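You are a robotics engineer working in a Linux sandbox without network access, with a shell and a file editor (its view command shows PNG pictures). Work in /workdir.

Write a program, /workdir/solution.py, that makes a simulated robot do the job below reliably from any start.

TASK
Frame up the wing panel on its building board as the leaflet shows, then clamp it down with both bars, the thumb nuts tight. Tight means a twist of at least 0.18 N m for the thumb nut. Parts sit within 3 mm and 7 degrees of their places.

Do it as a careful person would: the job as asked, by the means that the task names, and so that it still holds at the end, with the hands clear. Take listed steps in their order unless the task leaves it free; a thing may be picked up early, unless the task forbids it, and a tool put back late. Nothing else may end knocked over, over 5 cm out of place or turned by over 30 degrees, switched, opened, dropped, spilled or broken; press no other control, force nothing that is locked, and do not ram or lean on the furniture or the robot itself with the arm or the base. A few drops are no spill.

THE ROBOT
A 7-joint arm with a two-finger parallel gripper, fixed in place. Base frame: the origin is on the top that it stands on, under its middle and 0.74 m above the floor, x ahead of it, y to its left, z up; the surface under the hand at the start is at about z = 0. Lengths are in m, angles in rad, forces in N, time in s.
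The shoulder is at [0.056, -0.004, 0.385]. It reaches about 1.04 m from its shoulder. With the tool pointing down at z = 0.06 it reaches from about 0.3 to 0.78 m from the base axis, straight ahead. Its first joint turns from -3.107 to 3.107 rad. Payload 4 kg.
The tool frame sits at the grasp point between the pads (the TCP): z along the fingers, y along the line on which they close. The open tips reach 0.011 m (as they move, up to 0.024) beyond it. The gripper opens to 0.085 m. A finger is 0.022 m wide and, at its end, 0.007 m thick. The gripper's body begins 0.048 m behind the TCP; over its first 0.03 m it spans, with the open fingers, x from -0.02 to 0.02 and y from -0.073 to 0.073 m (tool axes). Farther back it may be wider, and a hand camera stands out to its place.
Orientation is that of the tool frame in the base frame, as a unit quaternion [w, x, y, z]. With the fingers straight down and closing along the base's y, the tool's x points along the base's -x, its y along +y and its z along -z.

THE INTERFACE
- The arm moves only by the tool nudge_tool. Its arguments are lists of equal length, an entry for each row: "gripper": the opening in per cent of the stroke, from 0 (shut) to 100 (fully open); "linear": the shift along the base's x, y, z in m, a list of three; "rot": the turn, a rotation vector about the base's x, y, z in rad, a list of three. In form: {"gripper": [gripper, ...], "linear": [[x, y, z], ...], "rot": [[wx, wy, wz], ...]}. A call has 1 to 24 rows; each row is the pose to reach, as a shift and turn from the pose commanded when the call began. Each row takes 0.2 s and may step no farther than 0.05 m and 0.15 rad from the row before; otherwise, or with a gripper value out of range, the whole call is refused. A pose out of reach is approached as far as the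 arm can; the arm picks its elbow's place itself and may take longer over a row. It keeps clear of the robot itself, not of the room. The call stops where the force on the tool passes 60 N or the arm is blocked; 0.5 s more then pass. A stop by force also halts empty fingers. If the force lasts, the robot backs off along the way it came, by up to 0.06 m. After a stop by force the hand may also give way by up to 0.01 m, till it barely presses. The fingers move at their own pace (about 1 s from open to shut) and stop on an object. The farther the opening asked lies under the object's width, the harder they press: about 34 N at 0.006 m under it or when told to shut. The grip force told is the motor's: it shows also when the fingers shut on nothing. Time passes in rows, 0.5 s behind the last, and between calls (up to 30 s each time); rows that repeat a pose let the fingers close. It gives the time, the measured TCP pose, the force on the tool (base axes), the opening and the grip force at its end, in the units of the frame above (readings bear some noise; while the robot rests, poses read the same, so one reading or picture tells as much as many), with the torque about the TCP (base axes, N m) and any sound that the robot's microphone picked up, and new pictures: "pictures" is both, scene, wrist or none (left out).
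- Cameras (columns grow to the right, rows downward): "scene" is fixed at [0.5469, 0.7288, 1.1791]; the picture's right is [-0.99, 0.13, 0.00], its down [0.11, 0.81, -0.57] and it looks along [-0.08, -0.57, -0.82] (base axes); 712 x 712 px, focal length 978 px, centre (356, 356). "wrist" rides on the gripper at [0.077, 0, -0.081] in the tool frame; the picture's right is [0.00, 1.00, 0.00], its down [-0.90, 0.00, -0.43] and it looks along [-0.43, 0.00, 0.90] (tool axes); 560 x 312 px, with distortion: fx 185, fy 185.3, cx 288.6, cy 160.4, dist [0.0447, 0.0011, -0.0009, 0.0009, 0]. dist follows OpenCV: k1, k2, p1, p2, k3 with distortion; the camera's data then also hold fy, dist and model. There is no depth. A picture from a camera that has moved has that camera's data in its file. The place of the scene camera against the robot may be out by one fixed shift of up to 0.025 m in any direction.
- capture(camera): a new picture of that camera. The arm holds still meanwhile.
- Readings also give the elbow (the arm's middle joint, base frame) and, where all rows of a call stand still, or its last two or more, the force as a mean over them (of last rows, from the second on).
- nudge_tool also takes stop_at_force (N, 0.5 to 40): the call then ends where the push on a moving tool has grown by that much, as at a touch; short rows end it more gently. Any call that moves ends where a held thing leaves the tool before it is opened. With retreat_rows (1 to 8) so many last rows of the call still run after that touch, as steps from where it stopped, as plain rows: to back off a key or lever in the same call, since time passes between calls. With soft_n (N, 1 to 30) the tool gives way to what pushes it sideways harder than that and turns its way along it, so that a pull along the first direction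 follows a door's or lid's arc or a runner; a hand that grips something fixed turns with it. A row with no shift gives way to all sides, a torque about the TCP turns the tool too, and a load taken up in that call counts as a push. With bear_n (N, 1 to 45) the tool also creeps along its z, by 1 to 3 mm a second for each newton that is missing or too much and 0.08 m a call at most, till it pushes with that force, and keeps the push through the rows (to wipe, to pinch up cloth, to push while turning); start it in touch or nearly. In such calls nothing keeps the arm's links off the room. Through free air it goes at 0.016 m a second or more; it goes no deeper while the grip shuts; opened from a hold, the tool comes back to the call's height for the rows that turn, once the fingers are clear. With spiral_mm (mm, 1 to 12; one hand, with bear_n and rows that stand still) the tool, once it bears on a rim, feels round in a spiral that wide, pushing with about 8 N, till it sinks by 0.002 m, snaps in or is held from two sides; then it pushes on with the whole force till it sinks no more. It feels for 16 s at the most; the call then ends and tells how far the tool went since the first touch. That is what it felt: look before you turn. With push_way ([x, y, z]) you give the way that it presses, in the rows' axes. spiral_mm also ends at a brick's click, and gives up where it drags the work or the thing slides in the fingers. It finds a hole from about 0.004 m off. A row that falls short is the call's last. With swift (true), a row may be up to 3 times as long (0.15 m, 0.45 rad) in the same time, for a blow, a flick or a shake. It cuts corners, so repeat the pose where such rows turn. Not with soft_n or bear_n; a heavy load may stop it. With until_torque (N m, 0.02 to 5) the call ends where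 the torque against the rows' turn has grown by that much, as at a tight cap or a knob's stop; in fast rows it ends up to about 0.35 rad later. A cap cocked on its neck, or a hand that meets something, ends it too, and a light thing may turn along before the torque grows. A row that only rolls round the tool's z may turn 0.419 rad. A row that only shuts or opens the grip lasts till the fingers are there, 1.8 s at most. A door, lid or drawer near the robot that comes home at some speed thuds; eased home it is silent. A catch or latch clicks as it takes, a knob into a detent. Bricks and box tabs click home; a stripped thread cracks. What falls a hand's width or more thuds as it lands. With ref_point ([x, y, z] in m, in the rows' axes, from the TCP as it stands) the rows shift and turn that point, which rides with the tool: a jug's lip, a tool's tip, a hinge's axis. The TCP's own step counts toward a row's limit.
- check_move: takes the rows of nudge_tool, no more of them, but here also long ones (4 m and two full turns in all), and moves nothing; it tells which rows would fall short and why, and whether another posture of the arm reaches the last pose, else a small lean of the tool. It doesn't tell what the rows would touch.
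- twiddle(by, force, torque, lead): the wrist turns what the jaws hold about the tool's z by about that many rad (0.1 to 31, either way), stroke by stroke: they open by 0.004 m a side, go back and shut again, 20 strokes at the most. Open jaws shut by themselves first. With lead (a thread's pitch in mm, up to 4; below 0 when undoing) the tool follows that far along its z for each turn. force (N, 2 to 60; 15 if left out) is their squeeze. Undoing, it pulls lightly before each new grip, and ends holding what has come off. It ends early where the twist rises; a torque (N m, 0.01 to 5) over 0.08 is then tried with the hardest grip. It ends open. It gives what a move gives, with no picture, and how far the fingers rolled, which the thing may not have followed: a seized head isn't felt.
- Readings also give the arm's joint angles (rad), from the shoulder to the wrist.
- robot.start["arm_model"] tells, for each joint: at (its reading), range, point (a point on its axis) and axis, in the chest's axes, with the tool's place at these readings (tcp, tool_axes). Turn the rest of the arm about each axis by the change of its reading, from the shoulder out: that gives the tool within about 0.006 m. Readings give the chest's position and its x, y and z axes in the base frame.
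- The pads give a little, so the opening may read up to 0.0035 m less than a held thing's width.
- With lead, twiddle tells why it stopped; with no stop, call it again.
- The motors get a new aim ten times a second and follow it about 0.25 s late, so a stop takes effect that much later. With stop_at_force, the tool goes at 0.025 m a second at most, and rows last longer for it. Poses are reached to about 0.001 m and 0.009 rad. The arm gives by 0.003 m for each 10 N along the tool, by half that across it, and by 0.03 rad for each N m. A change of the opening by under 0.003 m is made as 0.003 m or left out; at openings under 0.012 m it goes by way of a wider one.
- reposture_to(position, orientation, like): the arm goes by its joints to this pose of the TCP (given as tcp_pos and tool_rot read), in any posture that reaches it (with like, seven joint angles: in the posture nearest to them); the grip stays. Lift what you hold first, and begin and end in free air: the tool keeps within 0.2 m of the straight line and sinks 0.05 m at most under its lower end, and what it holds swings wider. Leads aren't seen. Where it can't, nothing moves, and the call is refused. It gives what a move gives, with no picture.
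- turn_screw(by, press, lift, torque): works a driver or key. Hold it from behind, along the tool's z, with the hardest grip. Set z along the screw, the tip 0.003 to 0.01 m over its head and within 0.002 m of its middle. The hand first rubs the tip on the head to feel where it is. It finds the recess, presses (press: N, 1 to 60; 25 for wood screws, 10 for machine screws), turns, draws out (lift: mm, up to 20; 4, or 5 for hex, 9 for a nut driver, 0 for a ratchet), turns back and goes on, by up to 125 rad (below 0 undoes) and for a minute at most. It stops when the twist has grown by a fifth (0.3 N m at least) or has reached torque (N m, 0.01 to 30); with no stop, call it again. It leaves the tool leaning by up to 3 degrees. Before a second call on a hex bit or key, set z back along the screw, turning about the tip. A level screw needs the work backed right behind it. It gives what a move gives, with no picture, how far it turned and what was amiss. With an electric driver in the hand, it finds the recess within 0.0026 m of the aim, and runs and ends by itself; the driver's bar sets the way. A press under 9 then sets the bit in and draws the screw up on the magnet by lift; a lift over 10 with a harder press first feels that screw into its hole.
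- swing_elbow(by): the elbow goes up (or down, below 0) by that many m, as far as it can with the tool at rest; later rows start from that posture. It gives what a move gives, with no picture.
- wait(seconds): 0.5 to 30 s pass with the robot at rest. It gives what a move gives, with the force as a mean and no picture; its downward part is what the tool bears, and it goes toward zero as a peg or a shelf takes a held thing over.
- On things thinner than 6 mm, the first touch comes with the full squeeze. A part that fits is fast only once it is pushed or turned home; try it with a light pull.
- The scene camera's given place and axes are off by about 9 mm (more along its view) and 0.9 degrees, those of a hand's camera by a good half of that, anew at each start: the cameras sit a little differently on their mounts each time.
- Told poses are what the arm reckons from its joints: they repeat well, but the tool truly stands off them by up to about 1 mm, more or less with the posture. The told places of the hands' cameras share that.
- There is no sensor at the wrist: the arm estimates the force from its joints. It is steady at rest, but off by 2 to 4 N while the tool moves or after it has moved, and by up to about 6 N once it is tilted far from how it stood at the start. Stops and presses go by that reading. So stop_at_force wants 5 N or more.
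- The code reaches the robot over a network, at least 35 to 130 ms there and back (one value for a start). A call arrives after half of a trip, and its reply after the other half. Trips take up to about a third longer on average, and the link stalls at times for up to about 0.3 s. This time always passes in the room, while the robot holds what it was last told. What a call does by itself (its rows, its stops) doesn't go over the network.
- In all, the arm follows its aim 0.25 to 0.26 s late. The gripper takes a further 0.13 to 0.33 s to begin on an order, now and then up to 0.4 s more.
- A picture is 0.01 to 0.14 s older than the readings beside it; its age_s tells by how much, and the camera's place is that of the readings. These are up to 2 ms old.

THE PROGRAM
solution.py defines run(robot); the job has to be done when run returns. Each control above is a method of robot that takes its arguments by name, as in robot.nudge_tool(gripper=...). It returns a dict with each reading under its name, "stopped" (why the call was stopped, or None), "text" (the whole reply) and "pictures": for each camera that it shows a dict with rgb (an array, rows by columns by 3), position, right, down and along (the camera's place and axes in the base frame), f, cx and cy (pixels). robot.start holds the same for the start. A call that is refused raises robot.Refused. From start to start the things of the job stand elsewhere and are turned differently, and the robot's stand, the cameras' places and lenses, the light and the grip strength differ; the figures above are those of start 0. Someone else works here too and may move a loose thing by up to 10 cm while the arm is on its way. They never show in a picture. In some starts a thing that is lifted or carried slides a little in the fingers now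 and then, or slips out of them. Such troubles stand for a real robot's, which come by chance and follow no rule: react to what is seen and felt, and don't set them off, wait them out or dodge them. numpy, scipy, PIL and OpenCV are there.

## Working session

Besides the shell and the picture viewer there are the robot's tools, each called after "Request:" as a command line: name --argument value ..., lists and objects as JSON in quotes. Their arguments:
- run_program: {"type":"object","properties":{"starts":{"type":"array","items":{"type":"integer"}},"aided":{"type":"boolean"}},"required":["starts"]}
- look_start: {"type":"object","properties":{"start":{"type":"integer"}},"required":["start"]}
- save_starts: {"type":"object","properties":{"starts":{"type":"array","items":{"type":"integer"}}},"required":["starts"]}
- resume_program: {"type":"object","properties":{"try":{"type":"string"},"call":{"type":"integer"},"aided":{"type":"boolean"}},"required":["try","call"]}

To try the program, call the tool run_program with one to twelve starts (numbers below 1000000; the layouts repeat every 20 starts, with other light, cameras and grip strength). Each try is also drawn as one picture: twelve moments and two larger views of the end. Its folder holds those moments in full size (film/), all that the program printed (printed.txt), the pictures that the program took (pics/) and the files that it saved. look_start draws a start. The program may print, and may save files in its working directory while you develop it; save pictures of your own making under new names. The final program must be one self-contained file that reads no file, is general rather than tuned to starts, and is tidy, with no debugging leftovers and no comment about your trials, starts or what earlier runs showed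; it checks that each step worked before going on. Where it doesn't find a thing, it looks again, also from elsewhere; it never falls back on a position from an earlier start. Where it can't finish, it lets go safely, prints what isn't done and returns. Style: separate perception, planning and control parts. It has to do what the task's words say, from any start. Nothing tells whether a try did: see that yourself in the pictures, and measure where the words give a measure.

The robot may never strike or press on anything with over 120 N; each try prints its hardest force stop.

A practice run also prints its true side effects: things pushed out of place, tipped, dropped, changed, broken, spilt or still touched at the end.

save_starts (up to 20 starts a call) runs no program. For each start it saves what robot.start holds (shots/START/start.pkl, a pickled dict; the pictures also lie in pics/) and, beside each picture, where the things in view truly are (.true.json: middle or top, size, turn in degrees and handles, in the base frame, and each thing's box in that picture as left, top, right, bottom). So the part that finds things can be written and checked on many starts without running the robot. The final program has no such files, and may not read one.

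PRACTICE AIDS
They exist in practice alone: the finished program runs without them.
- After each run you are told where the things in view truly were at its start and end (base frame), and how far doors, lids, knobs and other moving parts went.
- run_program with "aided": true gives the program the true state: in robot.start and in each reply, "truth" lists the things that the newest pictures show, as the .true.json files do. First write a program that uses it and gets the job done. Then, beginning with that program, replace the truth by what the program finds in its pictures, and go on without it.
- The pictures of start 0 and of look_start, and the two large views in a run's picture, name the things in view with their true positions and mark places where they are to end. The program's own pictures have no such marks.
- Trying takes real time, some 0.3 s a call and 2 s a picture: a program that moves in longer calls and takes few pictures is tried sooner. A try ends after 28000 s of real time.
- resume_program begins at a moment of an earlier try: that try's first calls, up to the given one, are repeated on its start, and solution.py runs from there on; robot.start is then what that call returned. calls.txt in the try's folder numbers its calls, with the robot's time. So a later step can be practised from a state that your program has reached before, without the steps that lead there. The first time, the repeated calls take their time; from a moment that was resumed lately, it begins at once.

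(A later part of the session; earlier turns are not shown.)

```bash
cd /workdir; cat src/c_perception.py
```

```text
# ======================================================================================
# Perception
# ======================================================================================

# A picture with the readings beside it: the tool's told pose, the joint angles and the opening.
Shot = namedtuple("Shot", "camera picture tool joints opening")


def told_camera(picture):
    return pose_from_axes(picture["position"], [picture[key] for key in ("right", "down", "along")])


def project(picture, camera, points):
    """The pixels of points, and which of them are within the picture."""
    local = (points - camera[:3, 3]) @ camera[:3, :3]
    x, y = np.moveaxis(local[..., :2] / np.maximum(local[..., 2:], 1e-3), -1, 0)
    k1, k2, p1, p2, k3 = picture.get("dist", np.zeros(5))
    r2 = np.minimum(x * x + y * y, 9.0)
    radial = 1 + r2 * (k1 + r2 * (k2 + r2 * k3))
    column = picture["cx"] + picture["f"] * (x * radial + 2 * p1 * x * y + p2 * (r2 + 2 * x * x))
    row = picture["cy"] + picture.get("fy", picture["f"]) * (
        y * radial + p1 * (r2 + 2 * y * y) + 2 * p2 * x * y)
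    height, width = picture["rgb"].shape[:2]
    within = (local[..., 2] > 0.02) & (column > 3) & (column < width - 4)
    return np.stack([column, row], axis=-1), within & (row > 3) & (row < height - 4)


def sample(image, pixels):
    return ndimage.map_coordinates(image, [pixels[..., 1], pixels[..., 0]], order=1, mode="nearest")


def ground_grid(middle, half_size, step):
    xs, ys = (centre + np.arange(-half, half, step) for centre, half in zip(middle, half_size))
    return np.stack(np.broadcast_arrays(xs[None, :], ys[:, None], 0.0), axis=-1)


def rectify(image, pixels):
    return cv2.remap(image, pixels.astype(np.float32), None, cv2.INTER_LINEAR)


def peaks(profiles, offsets):
    """The place and height of each profile's top, and whether that lies clear of the ends."""
    rows = np.arange(len(profiles))
    best = profiles.argmax(axis=1)
    inner = np.clip(best, 1, len(offsets) - 2)
    before, top, after = (profiles[rows, inner + k] for k in (-1, 0, 1))
    shift = np.clip(0.5 * (before - after) / (before - 2 * top + after - 1e-12), -1, 1)
    return offsets[inner] + shift * (offsets[1] - offsets[0]), top, best == inner


def jacobian(function):
    """The derivative of a function of a small twist."""
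    here = function(np.zeros(6))
    return np.stack([(function(1e-6 * axis) - here) / 1e-6 for axis in np.eye(6)], axis=-1)


def robust_step(slopes, misses, scale, noise, prior_miss, prior_spread):
    """The step that best removes the misses, with outliers discounted, and its information."""
    step = np.zeros(slopes.shape[1])
    for _ in range(8):
        weights = 1 / (1 + ((misses - slopes @ step) / scale) ** 2) ** 2 / noise ** 2
        information = slopes.T @ (slopes * weights[:, None]) + np.diag(prior_spread ** -2.0)
        step = np.linalg.solve(information,
                               slopes.T @ (weights * misses) + prior_miss / prior_spread ** 2)
    return step, information


class Plan:
    """Finds the building board in a picture by what is printed on it."""

    Sighting = namedtuple("Sighting", "camera information matches")
    STEP = 3 * MM

    def __init__(self):
        marks = [(x, y, 1, 0, width) for x, width in RIB_LINES for y in range(-47, 48, 4)
                 if all(abs(y - line) > 4 for line, _ in SPAN_LINES)]
        marks += [(x, y, 0, 1, width) for y, width in SPAN_LINES for x in range(-183, 152, 4)
                  if abs(x - RIB_STATIONS).min() > 5 and min(abs(x - s) for s in POST_STATIONS) > 8]
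        marks = np.array(marks, float)
        self.points = np.insert(marks[:, :2], 2, BOARD_TOP, axis=1) * MM
        self.across = np.insert(marks[:, 2:4], 2, 0, axis=1)
        self.half_widths = marks[:, 4] * MM / 2
        self.template, self.template_corner = self._draw()

    def _draw(self):
        """The board from above, as warmth and lightness."""
        corner = np.array([BOARD_X[0], BOARD_Y[0]]) - 9
        image = np.zeros((BOARD_Y[1] + 9 - corner[1], BOARD_X[1] + 9 - corner[0], 2), np.float32)

        def fill(xs, ys, look):
            (left, top), (right, bottom) = np.round(np.c_[xs, ys] - corner).astype(int)
            image[top:bottom, left:right] = look

        image[:] = -0.05, 0.55
        fill(BOARD_X, BOARD_Y, (0.45, 0.55))
        inset = np.array([BOARD_RIM, -BOARD_RIM])
        fill(BOARD_X + inset, BOARD_Y + inset, (0, 1))
        for y, width in SPAN_LINES:
            fill((-197, 157), (y - width / 2, y + width / 2), (-0.13, 0.85))
        for x, width in RIB_LINES:
            fill((x - width / 2, x + width / 2), (-51, 51), (0.4 if x < -130 else -0.3, 0.45))
        for block in JIG_BLOCKS:
            low, high = block.corners.min(axis=0) / MM, block.corners.max(axis=0) / MM
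            fill((low[0], high[0]), (low[1], high[1]), (-0.35, 0.6))
        shrink = MM / self.STEP
        small = cv2.resize(image, None, fx=shrink, fy=shrink, interpolation=cv2.INTER_AREA)
        return self._sharpened(small), (corner + 0.5 / shrink) * MM

    @staticmethod
    def _sharpened(image):
        band = cv2.GaussianBlur(image, (0, 0), 1.0) - cv2.GaussianBlur(image, (0, 0), 5.0)
        return band * np.float32([1, 0.25])

    def _guesses(self, picture, camera, middle, radius, yaws, lifts):
        """The best matching camera poses, for a board turned by any of the yaws."""
        rgb = cv2.GaussianBlur(picture["rgb"].astype(np.float32), (0, 0), 0.8)
        light = rgb.mean(axis=2)
        looks = np.dstack([(rgb[..., 0] - rgb[..., 2]) / (rgb[..., 0] + rgb[..., 2] + 40),
                           light / np.percentile(light, 98)]).astype(np.float32)
        grid = ground_grid((0, 0), (radius + 0.23, radius + 0.11), self.STEP) + BOARD_TOP * MM * Z
        guesses = []
        for yaw, lift in itertools.product(yaws, lifts):
            frame = pose((*middle, lift), yaw * Z)
            pixels, _ = project(picture, inv(frame) @ camera, grid)
            scores = cv2.matchTemplate(self._sharpened(rectify(looks, pixels)), self.template,
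                                       cv2.TM_CCORR)
            _, score, _, (column, row) = cv2.minMaxLoc(scores)
            board = frame @ pose((*(grid[row, column, :2] - self.template_corner), 0))
            guesses.append((score, inv(board) @ camera))
        return [guess for _, guess in sorted(guesses, key=lambda entry: -entry[0])[:4]]

    def _measure(self, picture, camera, reach):
        """Which marks are seen, where, and the picture's direction across each."""
        red = picture["rgb"][..., 0] / np.float32(255)
        along = np.cross(self.across, Z)
        pixels, within = project(picture, camera, self.points)
        zoom = norm(project(picture, camera, self.points + MM * self.across)[0] - pixels, axis=1)
        offsets = np.linspace(-reach, reach, 41)

        def shade(place):
            line = self.points[:, None] + self.across[:, None] * (place[:, None] + offsets)[..., None]
            return sum(sample(red, project(picture, camera, line + k * MM * along[:, None])[0])
                       for k in (-1.2, 0, 1.2)) / 3

        margin = np.maximum(0.6, 0.8 / np.maximum(zoom, 0.2)) * MM
        sides = np.array([shade(side * (self.half_widths + margin))
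                          - shade(side * (self.half_widths - margin)) for side in (1, -1)])
        depth = ndimage.gaussian_filter1d(sides.sum(axis=0), 0.4 * MM / np.ptp(offsets[:2]), axis=1)
        place, _, clear = peaks(depth, offsets)
        weak, strong = np.sort(sides[:, np.arange(len(depth)), depth.argmax(axis=1)], axis=0)
        seen = within & clear & (zoom > 0.4) & (weak > 0.03) & (weak > 0.55 * strong)
        found = (self.points + self.across * place[:, None])[seen]
        pixels = project(picture, camera, found)[0]
        tangents = unit(project(picture, camera, found + MM * along[seen])[0] - pixels)
        return seen, pixels, tangents[:, ::-1] * (1, -1)

    def refine(self, picture, camera, reaches=(7, 4, 2, 1.5, 1.5)):
        """The camera's pose that puts the plan's lines on the picture's, or None."""
        for reach in reaches:
            seen, pixels, normals = self._measure(picture, camera, reach * MM)
            if seen.sum() < 60:
                return None

            def places(twist):
                shown = project(picture, camera @ twisted(twist), self.points[seen])[0]
                return ((shown - pixels) * normals).sum(axis=1)

            slopes, misses = jacobian(places), -places(np.zeros(6))
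            step, information = robust_step(slopes, misses, 0.4 * reach, 0.4, np.zeros(6),
                                            np.full(6, 0.03))
            camera = camera @ twisted(step)
        good = np.abs(misses - slopes @ step) < 0.4
        if min((good & (self.across[seen, axis] > 0)).sum() for axis in (0, 1)) < 35:
            return None
        return self.Sighting(camera, information, good.sum())

    def search(self, picture, camera, middle, radius, yaws, lifts=(0,)):
        """The best sighting of a board within a radius of the middle, or None."""
        sightings = [self.refine(picture, guess)
                     for guess in self._guesses(picture, camera, middle, radius, yaws, lifts)]
        return max(filter(None, sightings), key=lambda sighting: sighting.matches, default=None)

    @staticmethod
    def paper_colour(sightings):
        """The colour of bare paper in pairs of a shot and a sighting."""
        spots = np.array([(x, y, BOARD_TOP) for x in RIB_STATIONS[:-1] + 19
                          for y in (-40, -11, 14, 40) if x not in POST_STATIONS]) * MM
        colours = []
        for shot, seen in sightings:
            pixels, within = project(shot.picture, seen.camera, spots)
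            columns, rows = pixels[within].round().astype(int).T
            colours.extend(shot.picture["rgb"][rows, columns].astype(float))
        colours = np.array([colour for colour in colours if colour.min() > 0.75 * colour.max() > 60])
        unclipped = colours[colours.max(axis=1) < 250]
        colours = unclipped if len(unclipped) >= 8 else colours
        return np.median(colours / colours[:, 1:2], axis=0) * np.median(colours[:, 1])


class Calibration:
    """Where the board stands, how the hand's camera sits, and how far the joints read off."""

    # Spreads of the camera's mount, of the board's pose and of the joints' offsets.
    SPREAD = np.r_[[0.007] * 3, [0.01] * 3, 0.03, 0.03, 0.0005, 0.0003, 0.0003, 0.05, [0.0015] * 7]
    SIGHTING_FLOOR = np.diag(np.r_[[0.0001] * 3, [0.0003] * 3] ** 2)

    def __init__(self, chain, board):
        self.chain, self.board = chain, board
        self.mount, self.offsets = np.eye(4), np.zeros(7)
        self.scene_camera = None
        self.white = {}

    def from_told(self, joints):
        """Takes told poses at about these joint angles to the board frame."""
        tool, slopes = self.chain.forward(joints)
        error = slopes @ self.offsets
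        return inv(self.board) @ pose(tool[:3, 3] + error[:3], error[3:]) @ pose(-tool[:3, 3])

    def camera(self, shot):
        if shot.camera == "scene":
            return self.scene_camera
        return self.from_told(shot.joints) @ told_camera(shot.picture) @ self.mount

    def fit(self, sightings):
        """Fits itself to pairs of a wrist shot and a sighting; gives each pair's miss."""
        level = pose((*self.board[:2, 3], 0), heading_of(self.board[:3, 0]) * Z)
        weights = [np.linalg.cholesky(inv(inv(seen.information) + self.SIGHTING_FLOOR)).T
                   for _, seen in sightings]

        def misses(scaled):
            values = scaled * self.SPREAD
            self.mount, self.offsets = twisted(values[:6]), values[12:]
            self.board = level @ twisted(values[6:12])
            return [twist_of(inv(seen.camera) @ self.camera(shot)) for shot, seen in sightings]

        def residuals(scaled):
            return np.concatenate([w @ miss for w, miss in zip(weights, misses(scaled))] + [scaled])

        best = least_squares(residuals, np.zeros(len(self.SPREAD)), diff_step=None).x
        best = least_squares(residuals, best, loss="soft_l1", f_scale=2.0).x
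        return norm(np.array(misses(best))[:, :3], axis=1)


class View:
    """A calibrated picture, with the paints that make the parts stand out from their ground."""

    def __init__(self, shot, calibration):
        self.picture, self.camera = shot.picture, calibration.camera(shot)
        self.eye = self.camera[:3, 3]
        self.tool = calibration.from_told(shot.joints) @ shot.tool
        self.rgb = cv2.GaussianBlur(shot.picture["rgb"].astype(np.float32), (0, 0), 0.5)
        self.rgb /= calibration.white[shot.camera]
        red, green, blue = np.moveaxis(self.rgb, -1, 0)
        rival = np.maximum(red, blue)
        self.paints = {"warm": (red - blue) / (red + blue + 0.4),
                       "green": 1.5 * (green - rival) / (green + rival + 0.4)}
        hand = finger_prisms(round(shot.opening, 3)) + (HAND_BODY if shot.camera == "scene" else [])
        self.hand = Solids(placed(hand, self.tool))
        self.hand_mask = self.mask(placed(hand, self.tool), 2)

    def project(self, points):
        return project(self.picture, self.camera, points)

    def without(self, image, solids):
        """An image of this view, blank (NaN) where it shows the hand or the solids."""
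        return np.where(self.hand_mask | self.mask(solids, 2), np.float32(np.nan), image)

    def mask(self, solids, grow):
        """The pixels that placed prisms cover, widened by some pixels."""
        covered = np.zeros(self.rgb.shape[:2], np.uint8)
        shares = np.linspace(0, 1, 9)[:, None, None]
        for prism, at in solids:
            starts, ends = (apply(at, [edge[k] for edge in prism.edges]) for k in (0, 1))
            points = starts + shares * (ends - starts)
            ahead = (points - self.eye) @ self.camera[:3, 2] > 0.01
            pixels = np.clip(self.project(points)[0], -2000, 2000).round().astype(np.int32)
            pieces = [pixels[k:k + 2][ahead[k:k + 2]] for k in range(8)]
            if np.ptp(prism.corners, axis=0).max() < 0.15:
                pieces = [pixels[ahead]]
            for piece in pieces:
                if len(piece) > 2:
                    cv2.fillConvexPoly(covered, cv2.convexHull(piece), 1)
        return cv2.dilate(covered, np.ones((2 * grow + 1,) * 2, np.uint8)) > 0



class Surroundings:
    """What may hide a part in a picture, or stand behind it in the same paint."""

    def __init__(self, parts, paint):
        self.alike = Solids(BROWN_PATCHES + solids_of(p for p in parts if p.kind.paint == paint))
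        self.hiding = Solids(BOARD + solids_of(parts))


class Outline:
    """The points of a part's silhouette that a view shows against a plain ground."""

    LEAST_CONTRAST = 0.035

    def __init__(self, view, part, surroundings):
        kind, self.view, self.paint = part.kind, view, view.paints[part.kind.paint]
        rays = kind.points - apply(inv(part.pose), view.eye)
        rim = ((kind.faces * rays).sum(axis=1) < 0) != ((kind.other_faces * rays).sum(axis=1) < 0)
        outward = unit(np.cross(rays, kind.tangents))
        outward *= np.sign((outward * (kind.faces + kind.other_faces)).sum(axis=1))[:, None]
        rim &= view.project(apply(part.pose, kind.points))[1]
        points, outward = kind.points[rim], outward[rim]
        pixel = norm(rays[rim], axis=1, keepdims=True) / view.picture["f"]
        inner, outer = (apply(part.pose, points + k * pixel * outward) - view.eye for k in (-1, 2))
        plain = np.isinf(Solids(part.solids).entry(view.eye, outer).min(axis=0))
        plain &= np.isinf(surroundings.alike.entry(view.eye, outer, 0.7 * MM).min(axis=0))
        for solids, ray in itertools.product((surroundings.hiding, view.hand), (inner, outer)):
            plain &= solids.entry(view.eye, ray, 0.5 * MM).min(axis=0) > 0.985
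        self.points, self.outward = points[plain], outward[plain]
        self.tangents = kind.tangents[rim][plain]

    def measure(self, at, reach):
        """How many pixels out each edge lies, whether it shows, and its motion with the part."""
        here, along, out = (self.view.project(apply(at, self.points + 0.2 * MM * way))[0]
                            for way in (0, self.tangents, self.outward))
        normals = unit(along - here)[:, ::-1] * (1, -1)
        zoom = ((out - here) * normals).sum(axis=1, keepdims=True) / (0.2 * MM)
        normals *= np.sign(zoom)
        offsets = np.arange(-reach - 1, reach + 1.1, 0.5)
        profiles = sample(self.paint, here[:, None] + offsets[:, None] * normals[:, None])
        drops, offsets = profiles[:, :-4] - profiles[:, 4:], offsets[2:-2]
        places, contrast, clear = peaks(drops * (1 - 0.3 * (offsets / reach) ** 2), offsets)
        for _ in range(2):
            places += self._off_middle(here + places[:, None] * normals, normals)
        slopes = np.abs(zoom) * np.hstack([self.outward, np.cross(self.points, self.outward)])
        return places, clear & (contrast > self.LEAST_CONTRAST), slopes

    def _off_middle(self, pixels, normals):
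        """How far beyond each pixel the colour is halfway from the part's to the ground's."""
        line = pixels[:, None] + np.linspace(-1.5, 1.5, 5)[:, None] * normals[:, None]
        colours = np.stack([sample(self.view.rgb[..., k], line) for k in range(3)], axis=-1)
        change = colours[:, 0] - colours[:, -1]
        middle = colours[:, 1:-1].mean(axis=1) - colours[:, [0, -1]].mean(axis=1)
        return np.clip(3 * (middle * change).sum(axis=1) / (norm(change, axis=1) ** 2 + 0.003), -0.5, 0.5)


Fit = namedtuple("Fit", "part support matches")
# How a fallen part may lie: its rolls about its long axis, and how far it may be off level.
ROLLS, SWAY = np.array([0, 90, -90, 45, -45, 135, -135, 180]) * DEG, 12 * DEG


def worth_of(fit):
    """A fit's support, discounted if it rests on few points."""
    return fit.support * min(fit.matches / 25, 1)


def fit_part(guess, views, others, spread, reaches=(6, 4, 2.5, 2.5)):
    """Moves a guessed part onto its edges in the views, by about the spread (in its own axes).

    The fit's support is the share of the outline that the views bear out.
    """
    surroundings = Surroundings(others, guess.kind.paint)
    spread = np.r_[spread, [0.4] * len(views)]
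    at, swell = guess.pose, np.zeros(len(views))
    for reach in reaches:
        outlines = [Outline(view, Part(guess.kind, at), surroundings) for view in views]
        places, shown, slopes = map(np.concatenate, zip(*(o.measure(at, reach) for o in outlines)))
        which = np.repeat(np.eye(len(views)), [len(o.points) for o in outlines], axis=0)
        slopes, misses = np.hstack([slopes, which]), places - which @ swell
        step, _ = robust_step(slopes[shown], misses[shown], 0.45 * reach, 0.8,
                              np.r_[twist_of(inv(at) @ guess.pose), -swell], spread)
        at, swell = at @ twisted(step[:6]), swell + step[6:]
    good = shown & (np.abs(misses - slopes @ step) < 0.9)
    return Fit(Part(guess.kind, at), good.sum() / max(len(good), 1), good.sum())


def rest_fit(guess, views, others, play):
    """Fits a part that lies within some play of a guess, and as squarely as the views allow."""
    kind, at = guess.kind, guess.pose
    spread = np.r_[[play] * 3, [play / max(kind.length / 2, 0.04)] * 3]
    spread[3 + kind.along] = 3 * DEG
    fits = [fit_part(guess, views, others, spread)]
    for axis in (kind.along, kind.across):
        lean = wrapped(4 * np.arctan2(at[2, (axis + 1) % 3], at[2, (axis + 2) % 3])) / 4
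        if abs(lean) > 15 * DEG or abs(at[2, axis]) > 0.9:
            break
        at = at @ pose(turn=-lean * np.eye(3)[axis])
        spread[3 + axis] = 0.01 * DEG
        fits.append(fit_part(Part(kind, at), views, others, spread))
    return max(zip(fits, (0, 0.12, 0.17)), key=lambda pair: pair[0].support + pair[1])[0]


def best_views(part, views, count):
    """The views that show the most of a part, and show it largest."""
    points = apply(part.pose, part.kind.points[::3])

    def worth(view):
        pixels, within = view.project(points)
        columns, rows = pixels[within].astype(int).T
        return (~view.hand_mask[rows, columns] / norm(points[within] - view.eye, axis=1) ** 2).sum()

    return sorted(views, key=worth, reverse=True)[:count]


def lay_flat(views, images, grid):
    """Each view's image on a level grid of points; blank (NaN) where it has no steep look at them."""
    coarse, flats = grid[::4, ::4], []
    for view, image in zip(views, images):
        pixels, within = view.project(coarse)
        pixels[~within | (unit(view.eye - coarse)[..., 2] < 0.55)] = np.nan
        pixels = cv2.warpAffine(np.float32(pixels), np.diag([4.0, 4, 0])[:2], grid.shape[1::-1],
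                                borderValue=(np.nan,) * 2)
        flats.append(np.where(np.isnan(pixels[..., 0]), np.nan, rectify(image, pixels)))
    return np.array(flats)


def consensus(flats, share):
    """The value that all but a share of the flats reach; blank where under two have one."""
    count = np.isfinite(flats).sum(axis=0)
    level = np.take_along_axis(np.sort(flats, axis=0), np.int32(count * share)[None], axis=0)[0]
    return np.where(count >= 2, level, np.nan)


Blob = namedtuple("Blob", "middle heading length width")


def find_blobs(views, paint, known, middle, half_size, heights):
    """Patches at the given heights that have the paint in most of the views that see them."""
    step = 1.5 * MM
    grid = ground_grid(middle, half_size, step)
    images = [view.without(view.paints[paint], BROWN_PATCHES + solids_of(known)) for view in views]
    blobs = []
    for height in heights:
        level = consensus(lay_flat(views, images, grid + height * Z), 0.25)
        for least in (0.035, 0.07, 0.14):
            contours, _ = cv2.findContours(np.uint8(level > least), cv2.RETR_EXTERNAL,
                                           cv2.CHAIN_APPROX_NONE)
            for centre, sides, angle in map(cv2.minAreaRect, contours):
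                blobs.append(Blob(grid[0, 0] + (*np.multiply(centre, step), height),
                                  (angle + 90 * (sides[1] > sides[0])) * DEG,
                                  (max(sides) + 1) * step, (min(sides) + 1) * step))
    return [blob for blob in blobs if blob.length > 0.015]


def redness_of(blob, views):
    """Where a blob's hue lies between yellow (0) and red (1)."""
    points = blob.middle + np.linspace(-0.4, 0.4, 25)[:, None] * blob.length * direction(blob.heading)
    colours = [np.zeros((1, 3))]
    for view in views:
        pixels, within = view.project(points)
        columns, rows = pixels[within & (unit(view.eye - points)[:, 2] > 0.8)].round().astype(int).T
        colours.append(view.rgb[rows, columns][view.paints["warm"][rows, columns] > 0.1])
    red, green, blue = np.concatenate(colours).sum(axis=0)
    return (red - green) / (red - blue + 1e-9)


def best_guess(kind, middle, yaw, rolls, views, others, sway):
    """The best fit of a part at any of the rolls, at the yaw or (if clearly better) end for end."""
    spread = [6 * MM] * 3 + [sway, sway, 4 * DEG]
    guesses, fits = [], []
    for roll, flip in itertools.product(rolls, (0, np.pi)):
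        guess = pose(middle, (yaw + flip) * Z) @ pose(turn=roll * kind.axis)
        if not any(np.allclose(guess, old @ twin) for old in guesses for twin in kind.symmetries):
            guesses.append(guess)
            fit = fit_part(Part(kind, guess), views, others, spread)
            fits.append((fit.support + 0.12 * (flip == 0) + 0.03 * (roll == 0), fit))
    return max(fits, key=lambda pair: pair[0])[1]


def refit(part, views, others):
    """Fits a part about where it was thought to be, even if it has rolled over or slid there."""
    kind, fit = part.kind, rest_fit(part, views, others, 3 * MM)
    upright = fit.part.stance is kind.upright
    if fit.support < 0.8 or not upright:
        along = fit.part.pose[:3, kind.along]
        yaw = heading_of(along) - heading_of(kind.axis)
        rivals = [best_guess(kind, fit.part.middle + shift * along, yaw, ROLLS, views, others, SWAY)
                  for shift in (0, -7 * MM, 7 * MM)]
        rival = rest_fit(max(rivals, key=worth_of).part, views, others, 2 * MM)
        fit = rival if worth_of(rival) > worth_of(fit) + 0.1 * upright else fit
    at = max((fit.part.pose @ twin for twin in kind.symmetries), key=lambda at: round(at[2, 2]))
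    return fit._replace(part=Part(kind, at))


def identify(blobs, kind, views, known, rolls=(0,), sway=2 * DEG):
    """Fits for the parts of a kind that the blobs turn out to be, the surest first."""
    widths = [kind.width * abs(np.cos(roll)) + kind.height * abs(np.sin(roll)) for roll in rolls]
    fits, tried = [], []
    for blob in sorted(blobs, key=lambda blob: abs(blob.length - kind.length - 3 * MM)):
        sure = [fit.part for fit in fits if fit.support > 0.8]
        if (abs(blob.length - kind.length) < 9 * MM + 0.01 * kind.length
                and min(widths) - 5 * MM < blob.width < max(widths) + 13 * MM
                and sum(norm((blob.middle - other)[:2]) < 9 * MM for other in tried) < 5
                and not any(part.covers(blob.middle) for part in sure)
                and kind.redness[0] < redness_of(blob, views) < kind.redness[1]):
            tried.append(blob.middle)
            yaw = wrapped(2 * (blob.heading - heading_of(kind.axis))) / 2
            nearest = best_views(Part(kind, pose(blob.middle, yaw * Z)), views, 7)
            fit = best_guess(kind, blob.middle, yaw, rolls, nearest, known + sure, sway)
            if fit.support > 0.55 and fit.matches > 30:
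                fits.append(fit)
    distinct = []
    for fit in sorted(fits, key=lambda fit: -fit.support):
        if not any(other.part.covers(fit.part.middle) for other in distinct):
            distinct.append(fit)
    return distinct


def find_parts(kinds, views, known, middle, half_size, heights, **freedom):
    """The parts of the given kinds that the views show in an area, other than the known ones."""
    found = []
    for paint in sorted({kind.paint for kind in kinds}):
        blobs = find_blobs(views, paint, known, middle, half_size, heights)
        for kind in sorted(kinds, key=lambda kind: -kind.length):
            if kind.paint == paint:
                free = [blob for blob in blobs if not any(part.covers(blob.middle) for part in found)]
                found += [fit.part for fit in identify(free, kind, views, known + found, **freedom)]
    return found


def find_leaflet(views, beyond):
    """Where the leaflet's foot runs along the table and where it ends, or None.

    Its footprint is where no view shows the table's own tint.
    """
    grid = ground_grid((0.15, beyond + 0.08), (0.35, 0.08), 2 * MM)
    images = [view.without(cv2.blur(view.paints["warm"], (3, 3)), []) for view in views]
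    tint = consensus(lay_flat(views, images, grid), 0.0)
    foreign = np.nan_to_num(tint - np.nanpercentile(tint, 30), nan=1) > 0.03
    rows = np.flatnonzero(foreign[:, 50:150].mean(axis=1) < 0.5)
    if not len(rows) or rows[-1] > len(grid) - 10:
        return None
    band = foreign[rows[-1] + 10:rows[-1] + 50].mean(axis=0)
    x, y, _ = grid[rows[-1] + 1, np.cumsum(band - 0.5).argmax()]
    return y, x


def is_bare(views, spot, half_size):
    """Whether the views show plain table, and nothing else, around a spot."""
    grid = ground_grid(spot[:2], np.add(half_size, 5 * MM), 2 * MM)
    images = [view.without(np.log(view.rgb[..., 2] + 0.05), []) for view in views]
    steps = np.hypot(*np.gradient(lay_flat(views, images, grid), axis=(1, 2)))
    return bool((consensus(steps, 0.5)[1:-5, 1:-5] < 0.07).all())
```

```bash
cd /workdir; cat src/d_planning.py src/e_control.py
```

```text
# ======================================================================================
# Planning
# ======================================================================================

class Chain:
    """The arm's kinematics, in the base frame."""

    def __init__(self, start):
        model, chest = start["arm_model"], np.array(start["chest position"])
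        self.home = np.array(model["at"])
        self.points, self.axes = np.array(model["point"]) + chest, unit(np.array(model["axis"]))
        self.limits = np.array(model["range"])
        self.tool = pose_from_axes(model["tcp"] + chest, model["tool_axes"])
        self.shoulder = np.r_[self.points[0, :2], self.points[1, 2]]

    def forward(self, joints):
        """The tool's pose, and its motion for a turn of each joint."""
        link, points, axes = np.eye(4), [], []
        for point, axis, angle in zip(self.points, self.axes, joints - self.home):
            points.append(apply(link, point))
            axes.append(link[:3, :3] @ axis)
            link = link @ pose(point, axis * angle) @ pose(-point)
        tool = link @ self.tool
        return tool, np.vstack([np.cross(axes, tool[:3, 3] - points).T, np.transpose(axes)])

    def posture(self, goal):
        """Joint angles with the elbow up that bring the tool to a pose, or None."""
        bearing = heading_of(apply(goal, WRIST) - self.shoulder)
        heading, tilt = heading_and_tilt(goal)
        joints = np.array([bearing, 0.8, 0, 1.8, 0, 0.6 - norm(tilt), wrapped(heading - bearing)])
        for _ in range(80):
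            tool, slopes = self.forward(joints)
            miss = np.r_[goal[:3, 3] - tool[:3, 3], turn_of(goal @ inv(tool))]
            if norm(miss) < 1e-3:
                return joints
            step = slopes.T @ np.linalg.solve(slopes @ slopes.T + 1e-4 * np.eye(6), miss)
            joints = np.clip(joints + step / max(1, norm(step) / 0.4), *(self.limits.T * 0.98))
        return None


def misfit(part, seat):
    """How far a part is from a seat, as a share of what is allowed."""
    kind = part.kind
    if kind is NUT:
        return max(norm(part.middle - seat.middle) / SEAT_PLAY,
                   np.arccos(min(part.pose[2, 2], 1)) / SEAT_TURN)
    offsets = [inv(seat.pose) @ part.pose @ twin for twin in kind.symmetries]
    return min(max(norm(apply(offset, kind.ends) - kind.ends, axis=1).max() / SEAT_PLAY,
                   norm(offset[:3, 3]) / (0.75 * SEAT_PLAY), norm(turn_of(offset)) / SEAT_TURN)
               for offset in offsets)


def floor_under(point):
    on_board = BOARD_X[0] < point[0] / MM < BOARD_X[1] and BOARD_Y[0] < point[1] / MM < BOARD_Y[1]
    return BOARD_TOP * MM if on_board else 0.0


def grip_on(stance, spot, heading, lean):
    """The tool's pose on a part in a stance: the pads down to a spot, leaning along themselves."""
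    depth = stance.height / 2 - spot[2]
    sine, cosine = abs(np.sin(lean)) + 1e-9, np.cos(lean)
    inset = (min(depth / sine, FINGER_WIDTH) * cosine - depth * sine / cosine) / 2
    low_side = -X if lean > 0 else X
    corner = tool_pose(spot, heading) @ pose(inset * low_side, lean * Y)
    return corner @ pose(-FINGER_WIDTH / 2 * low_side - tip_reach(stance.width) * Z)


# grip is the tool's pose in the frame of the held part; pick is its pose as the fingers shut.
Grasp = namedtuple("Grasp", "grip pick opening")


class NoGrasp(Trouble):
    """The part cannot be taken from where it lies."""


class Workspace:
    """Which poses the hand can take over the table, and the ways between them."""

    SPAN = 0.256, 0.725
    ROLL = 2.6
    TRAVEL_HEIGHT = 0.1
    HUB = 0.08 * Y
    SPARES = np.array([11, 7, 4]) * MM
    SIGHT = np.array([-np.sin(10 * DEG), 0, np.cos(10 * DEG)])

    def __init__(self, chain, board, leaflet):
        self.shoulder = apply(inv(board), chain.shoulder)
        self.leaflet = leaflet
        self.fixtures = Solids(placed(ROBOT_STAND, inv(board)) + backdrop(*leaflet))

    def is_on_table(self, point):
        foot, end = self.leaflet
        return point[1] < foot - 5 * MM or point[0] > end

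    def stretch(self, tool):
        """The wrist's distance and bearing from the shoulder, and the hand's roll on the arm."""
        wrist = apply(tool, WRIST) - self.shoulder
        bearing = heading_of(wrist)
        return norm(wrist), bearing, wrapped(heading_and_tilt(tool)[0] - bearing)

    def reaches(self, tool):
        span, _, roll = self.stretch(tool)
        return self.SPAN[0] < span < self.SPAN[1] and abs(roll) < self.ROLL

    def is_clear(self, tool, opening, margin):
        return self.fixtures.gap(HAND_BODY + finger_prisms(opening), tool) > margin

    def viewpoint(self, target, heading, tilt, distance):
        """A pose that looks at a target, as near to a heading and tilt as the arm can, or None."""
        outward = np.cross(-Z, direction(heading_of(target - self.shoulder)))
        options = itertools.product(np.arange(-40, 66, 5), np.arange(-150, 181, 30), (0, 0.04, 0.1))
        for lean, turn, back in sorted(options, key=lambda o: abs(o[0]) + abs(o[1]) / 4 + 300 * o[2]):
            tool = tool_pose(target, heading + turn * DEG, tilt + lean * DEG * outward)
            tool = tool @ pose(-EYE - (distance + back) * self.SIGHT)
            if (tool[2, 3] > self.TRAVEL_HEIGHT and self.reaches(tool)
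                    and self.is_clear(tool, STROKE, 18 * MM)):
                return tool
        return None

    def sweep(self, start, goal, last_joint):
        """Poses from start to goal: straight, unless that would fold or wind up the arm."""
        (span, bearing, roll), (end_span, end_bearing, end_roll) = map(self.stretch, (start, goal))
        (heading, tilt), (_, end_tilt) = map(heading_and_tilt, (start, goal))
        if abs(roll) > self.ROLL - 0.4 and abs(last_joint) > 1.5:
            roll = last_joint + wrapped(roll - last_joint)
        turn = end_roll - roll + wrapped(end_bearing - bearing)
        shift = goal[:3, 3] - start[:3, 3]
        count = int(max(norm(shift) / 0.036, (abs(turn) + norm(end_tilt - tilt)) / 0.1)) + 1
        least_span = min(span, end_span, self.SPAN[0] + 0.01)
        poses = []
        for share in np.arange(1, count) / count:
            tool = tool_pose(start[:3, 3] + share * shift, heading + share * turn,
                             tilt + share * (end_tilt - tilt))
            wrist = apply(tool, WRIST) - self.shoulder
            missing = np.sqrt(max(least_span ** 2 - wrist[2] ** 2, 0)) - norm(wrist[:2])
            poses.append(pose(max(missing, 0) * direction(heading_of(wrist))) @ tool)
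        return poses + [goal]

    def hub(self, height, roll=0.0):
        """An easy pose over the board."""
        return tool_pose(self.HUB + height * Z, heading_of(self.HUB - self.shoulder) + roll)

    def route(self, start, goal, opening, last_joint, load=None):
        """Poses that lead up from the start, across and down to the goal.

        The load is a held part, with its pose in the tool's frame.
        """
        def is_clear(tool):
            return self.is_clear(tool, opening, 2 * MM) and (
                load is None or self.fixtures.gap(load.kind.prisms, tool @ load.pose) > 2 * MM)

        for height in self.TRAVEL_HEIGHT + np.arange(0, 0.26, 0.05):
            first, last = (raised(tool, max(height - tool[2, 3], 0)) for tool in (start, goal))
            hub = self.hub(max(height, last[2, 3]), self.stretch(last)[2])
            direct = self.sweep(first, last, last_joint)
            for across in (direct, self.sweep(first, hub, last_joint) + self.sweep(hub, last, 0)):
                if all(map(is_clear, across[1:])):
                    eased = [raised(start, rise) for rise in (8 * MM, 20 * MM)
                             if start[2, 3] + rise < first[2, 3]]
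                    return [*eased, first, *across, goal]
        raise Trouble("there is no clear way for the hand")

    def holds(self, part, stance):
        """Ways to take a part by the sides that it has in a stance, the plainest first.

        The hand may lean along the part, slide along it, and be skew to it. A thin part that has
        tipped over allows much skew, for the pads set it straight as they shut.
        """
        kind, level = part.kind, part.pose @ stance.turn
        is_round = kind is NUT and stance.width > stance.height
        headings = heading_of(kind.axis) + np.arange(0, 360, 15 if is_round else 180) * DEG
        rolls = {h: abs(self.stretch(level @ tool_pose(stance.hold, h))[2]) for h in headings}
        slides = [0] if is_round else [0, 3, -3, 6, -6, 12, -12, 24, -24, 38, -38]
        skews = [0] if is_round else [0, 3, -3, 6, -6, 9, -9]
        skews = [(skew, 0) for skew in skews]
        tipped = np.arctan2(level[2, :3] @ np.cross(Z, kind.axis), level[2, 2]) / DEG
        if stance.width < stance.height / 2:
            skews += itertools.product(-np.sign(tipped) * np.arange(15, min(abs(tipped), 35) + 4, 5),
                                       (0, stance.height / 3))
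        favourite = (0, 0, 24, -24)[part.balks % 4]

        def cost(option):
            heading, lean, slide, (skew, _) = option
            return 4 * rolls[heading] + abs(lean) + abs(slide - favourite) + 6 * min(abs(skew), 12)

        options = itertools.product(headings, np.arange(-50, 51, 2.5), slides, skews)
        for heading, lean, slide, (skew, rise) in sorted(options, key=cost):
            skewed = level @ pose(turn=skew * DEG * kind.axis)
            spot = stance.hold + slide * MM * kind.axis + rise * Z
            spot[2] += max(floor_under(part.middle) - 0.7 * MM - apply(skewed, spot)[2], 0)
            if abs(spot @ kind.axis) < kind.length / 3:
                grip = grip_on(stance, spot, heading, lean * DEG)
                width = stance.width + stance.height * np.sin(abs(skew) * DEG) * (abs(skew) > 9)
                yield Grasp(stance.turn @ grip, skewed @ grip, round(width, 3))

    def can_work(self, tool):
        """Whether the arm reaches a pose, and the free air over it."""
        over = moved_to(tool, np.r_[tool[:2, 3], self.TRAVEL_HEIGHT])
        return self.reaches(tool) and self.reaches(over)

    def grasp(self, part, stance, others, goals):
        """A grasp that can take the part and leave it at one of the goals; and that goal."""
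        things = Solids(BOARD[1:] + solids_of(others))
        ground = Solids(TABLE + BOARD[:1])

        def has_room(tool, opening):
            fingers = finger_prisms(opening)
            return (things.gap(fingers, tool) > 0.3 * MM and ground.gap(fingers, tool) > -2 * MM
                    and self.is_clear(tool, opening, 3 * MM))

        def suits(tool, width):
            return self.can_work(tool) and has_room(tool, width + self.SPARES[-1])

        if (part.pose @ stance.turn)[2, 2] > np.cos(50 * DEG):
            for grip, pick, width in self.holds(part, stance):
                for goal in goals if suits(pick, width) else ():
                    if suits(goal @ grip, stance.width):
                        spare = next(spare for spare in self.SPARES if has_room(pick, width + spare))
                        return Grasp(grip, pick, width + spare), goal
        raise NoGrasp(f"the {part.kind.name} cannot be taken from where it lies")

    def drag(self, part, others):
        """Where shut fingertips touch a part from above, and a shift that gives room beside it."""
        stance, things = part.stance, Solids(BOARD[1:] + solids_of(others))
        hold = next((hold for hold in self.holds(part, stance) if self.can_work(hold.pick)), None)
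        if hold is None:
            raise Trouble(f"the {part.kind.name} is out of reach")
        fingers, across = finger_prisms(hold.opening + 8 * MM), unit(hold.pick[:3, 1] * (1, 1, 0))
        tightest = min(things.gap(part.kind.prisms, part.pose), 0) - MM

        def is_free(shift):
            return things.gap(part.kind.prisms, pose(shift) @ part.pose) > tightest

        def worth(shift):
            return min(things.gap(fingers, pose(shift) @ hold.pick), 2 * MM) - 0.01 * norm(shift)

        shifts = [shift for way in (across, -across)
                  for shift in itertools.takewhile(is_free, np.outer(range(1, 40), way * MM))]
        return raised(hold.pick, stance.height + 2 * MM), max(shifts, key=worth, default=0 * Z)

    def clearings(self, kind, others):
        """Spots on the table, in easy reach, where a part can lie along the board's span."""
        things = Solids(BOARD + solids_of(others))
        room = [box((-kind.length / 2 / MM, kind.length / 2 / MM), (-15, 15), (1, 60))]
        spots = ground_grid((0.05, 0.04), (0.45, 0.21), 35 * MM).reshape(-1, 3)
        for spot in sorted(spots, key=lambda spot: abs(norm((spot - self.shoulder)[:2]) - 0.45)):
            tool = tool_pose(spot, np.pi * (spot[0] < self.shoulder[0]))
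            if (min(things.gap(room, pose(spot)), self.fixtures.gap(room, pose(spot))) > 20 * MM
                    and self.can_work(tool) and self.is_clear(tool, STROKE, 10 * MM)):
                yield spot

    def ramp(self, upper_side, slope):
        """Two poses high over the table: one pointing down, and one with the fingers sloping up.

        In the second, the pad on the given side of the tool's y lies over the other one.
        """
        bearing = np.arcsin(-self.shoulder[1] / 0.77)
        bearing = np.pi - bearing if self.shoulder[0] > 0 else bearing
        outward, foot = direction(bearing), self.shoulder * (1, 1, 0)
        heading = bearing + upper_side * np.pi / 2
        tilt = (np.pi / 2 + slope) * np.cross(-Z, outward)
        return (tool_pose(foot + 0.5 * outward + 0.25 * Z, heading),
                tool_pose(foot + 0.77 * outward + 0.33 * Z, heading, tilt))

# ======================================================================================
# Control
# ======================================================================================

class Dropped(Trouble):
    """The part is not in the fingers."""


class FellShort(Trouble):
    """The arm did not get to its aim."""


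class Arm:
    """Moves the hand through poses in the board frame."""

    ROW_SHIFT, ROW_TURN, CALL_ROWS = 0.04, 0.11, 18

    def __init__(self, robot):
        self.robot, self.reading = robot, robot.start
        self.chain = Chain(robot.start)
        self.calibration = self.space = None
        self.aim, self.opening = self.told, STROKE

    @property
    def told(self):
        turn = Rotation.from_quat(np.roll(self.reading["tool_rot"], -1))
        return pose(self.reading["tcp_pos"], turn.as_rotvec())

    @property
    def joints(self):
        return np.array(self.reading["joint angles"])

    @property
    def tool(self):
        return self.calibration.from_told(self.joints) @ self.told

    @property
    def width(self):
        return self.reading["width"]

    def shoot(self, camera="wrist"):
        picture = self.robot.capture(camera=camera)["pictures"][camera]
        return Shot(camera, picture, self.told, self.joints, self.width)

    def _take(self, reading, aim=None):
        """Takes in the reply to a move; gives False if the move was stopped."""
        self.reading, stopped = reading, reading["stopped"]
        self.aim = self.told if stopped or aim is None else aim
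        if stopped and "left the tool" in stopped:
            raise Dropped("it slipped out of the fingers")
        return not stopped

    def _nudge(self, aims, **guards):
        reading = self.robot.nudge_tool(
            gripper=[100 * self.opening / STROKE] * len(aims),
            linear=[(aim[:3, 3] - self.aim[:3, 3]).tolist() for aim in aims],
            rot=[turn_of(aim @ inv(self.aim)).tolist() for aim in aims], **guards)
        return self._take(reading, aims[-1])

    def follow(self, poses, step=ROW_SHIFT, settle=0, **guards):
        """Goes through the poses; gives False if one of the guards ended the move."""
        to_told = inv(self.calibration.from_told(self.joints))
        aims, last = [], self.aim
        for goal in (to_told @ tool for tool in poses):
            shift, turn = goal[:3, 3] - last[:3, 3], turn_of(goal @ inv(last))
            count = int(np.ceil(max(norm(shift) / step, norm(turn) / self.ROW_TURN) - 0.002))
            aims += [moved_to(pose(turn=share * turn) @ last, last[:3, 3] + share * shift)
                     for share in np.arange(1, count + 1) / count]
            last = aims[-1] if aims else last
        aims += [last] * settle
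        for first in range(0, len(aims), self.CALL_ROWS):
            if not self._nudge(aims[first:first + self.CALL_ROWS], **guards):
                if guards:
                    return False
                raise Trouble(f"the arm was stopped: {self.reading['stopped']}")
            lag = twist_of(inv(self.aim) @ self.told)
            if norm(lag[:3]) > 0.012 or norm(lag[3:]) > 0.07:
                self.aim = self.told
                raise FellShort("the arm fell short of its aim")
        return True

    def rise_to(self, height, step=0.02):
        self.follow([raised(self.tool, max(height - self.tool[2, 3], 0))], step=step)

    def travel(self, goal, load=None):
        """Goes to a pose by way of the free air over the table."""
        def route():
            return self.space.route(self.tool, goal, self.opening, self.joints[-1], load)

        try:
            self.follow(route(), settle=1)
        except FellShort:
            with contextlib.suppress(FellShort):
                self.rise_to(0.3)
            self.reposture(self.space.hub(0.3))
            self.follow(route(), settle=1)

    def reposture(self, goal):
        """Goes by the joints, in free air, to a pose with the elbow up."""
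        goal = self.calibration.board @ goal
        self._take(self.robot.reposture_to(
            position=goal[:3, 3].tolist(), like=self.chain.posture(goal).tolist(),
            orientation=np.roll(Rotation.from_matrix(goal[:3, :3]).as_quat(), 1).tolist()), goal)

    def lift_elbow(self):
        if abs(self.joints[2]) > 0.5:
            self._take(self.robot.swing_elbow(by=0.3), self.aim)

    def settle_at(self, goal):
        """Goes straight to a pose nearby and takes out what the readings show to be amiss."""
        for attempt in range(4):
            self.follow([goal], step=0.02, settle=1)
            shift = self.calibration.board[:3, :3] @ (goal - self.tool)[:3, 3]
            turn = turn_of(goal @ inv(self.tool))
            if np.abs(shift).max() < 0.6 * MM and np.abs(turn).max() < 0.005:
                return
            self.aim = self.told

    def touch(self, goal, force=9):
        """Creeps to a pose, or until it meets something; gives how far it stays off."""
        self.follow([goal], step=3 * MM, stop_at_force=force)
        return norm((self.tool - goal)[:3, 3])

    def set_opening(self, opening):
        self.opening = float(np.clip(opening, 0, STROKE))
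        self._nudge([self.aim] * 2)

    def twiddle(self, **settings):
        """Turns what is between the fingers, stroke by stroke; tells whether it met the torque."""
        self._take(self.robot.twiddle(**settings))
        self.opening = round(self.width, 3)
        return "torque" in (self.reading["stopped"] or "")
```

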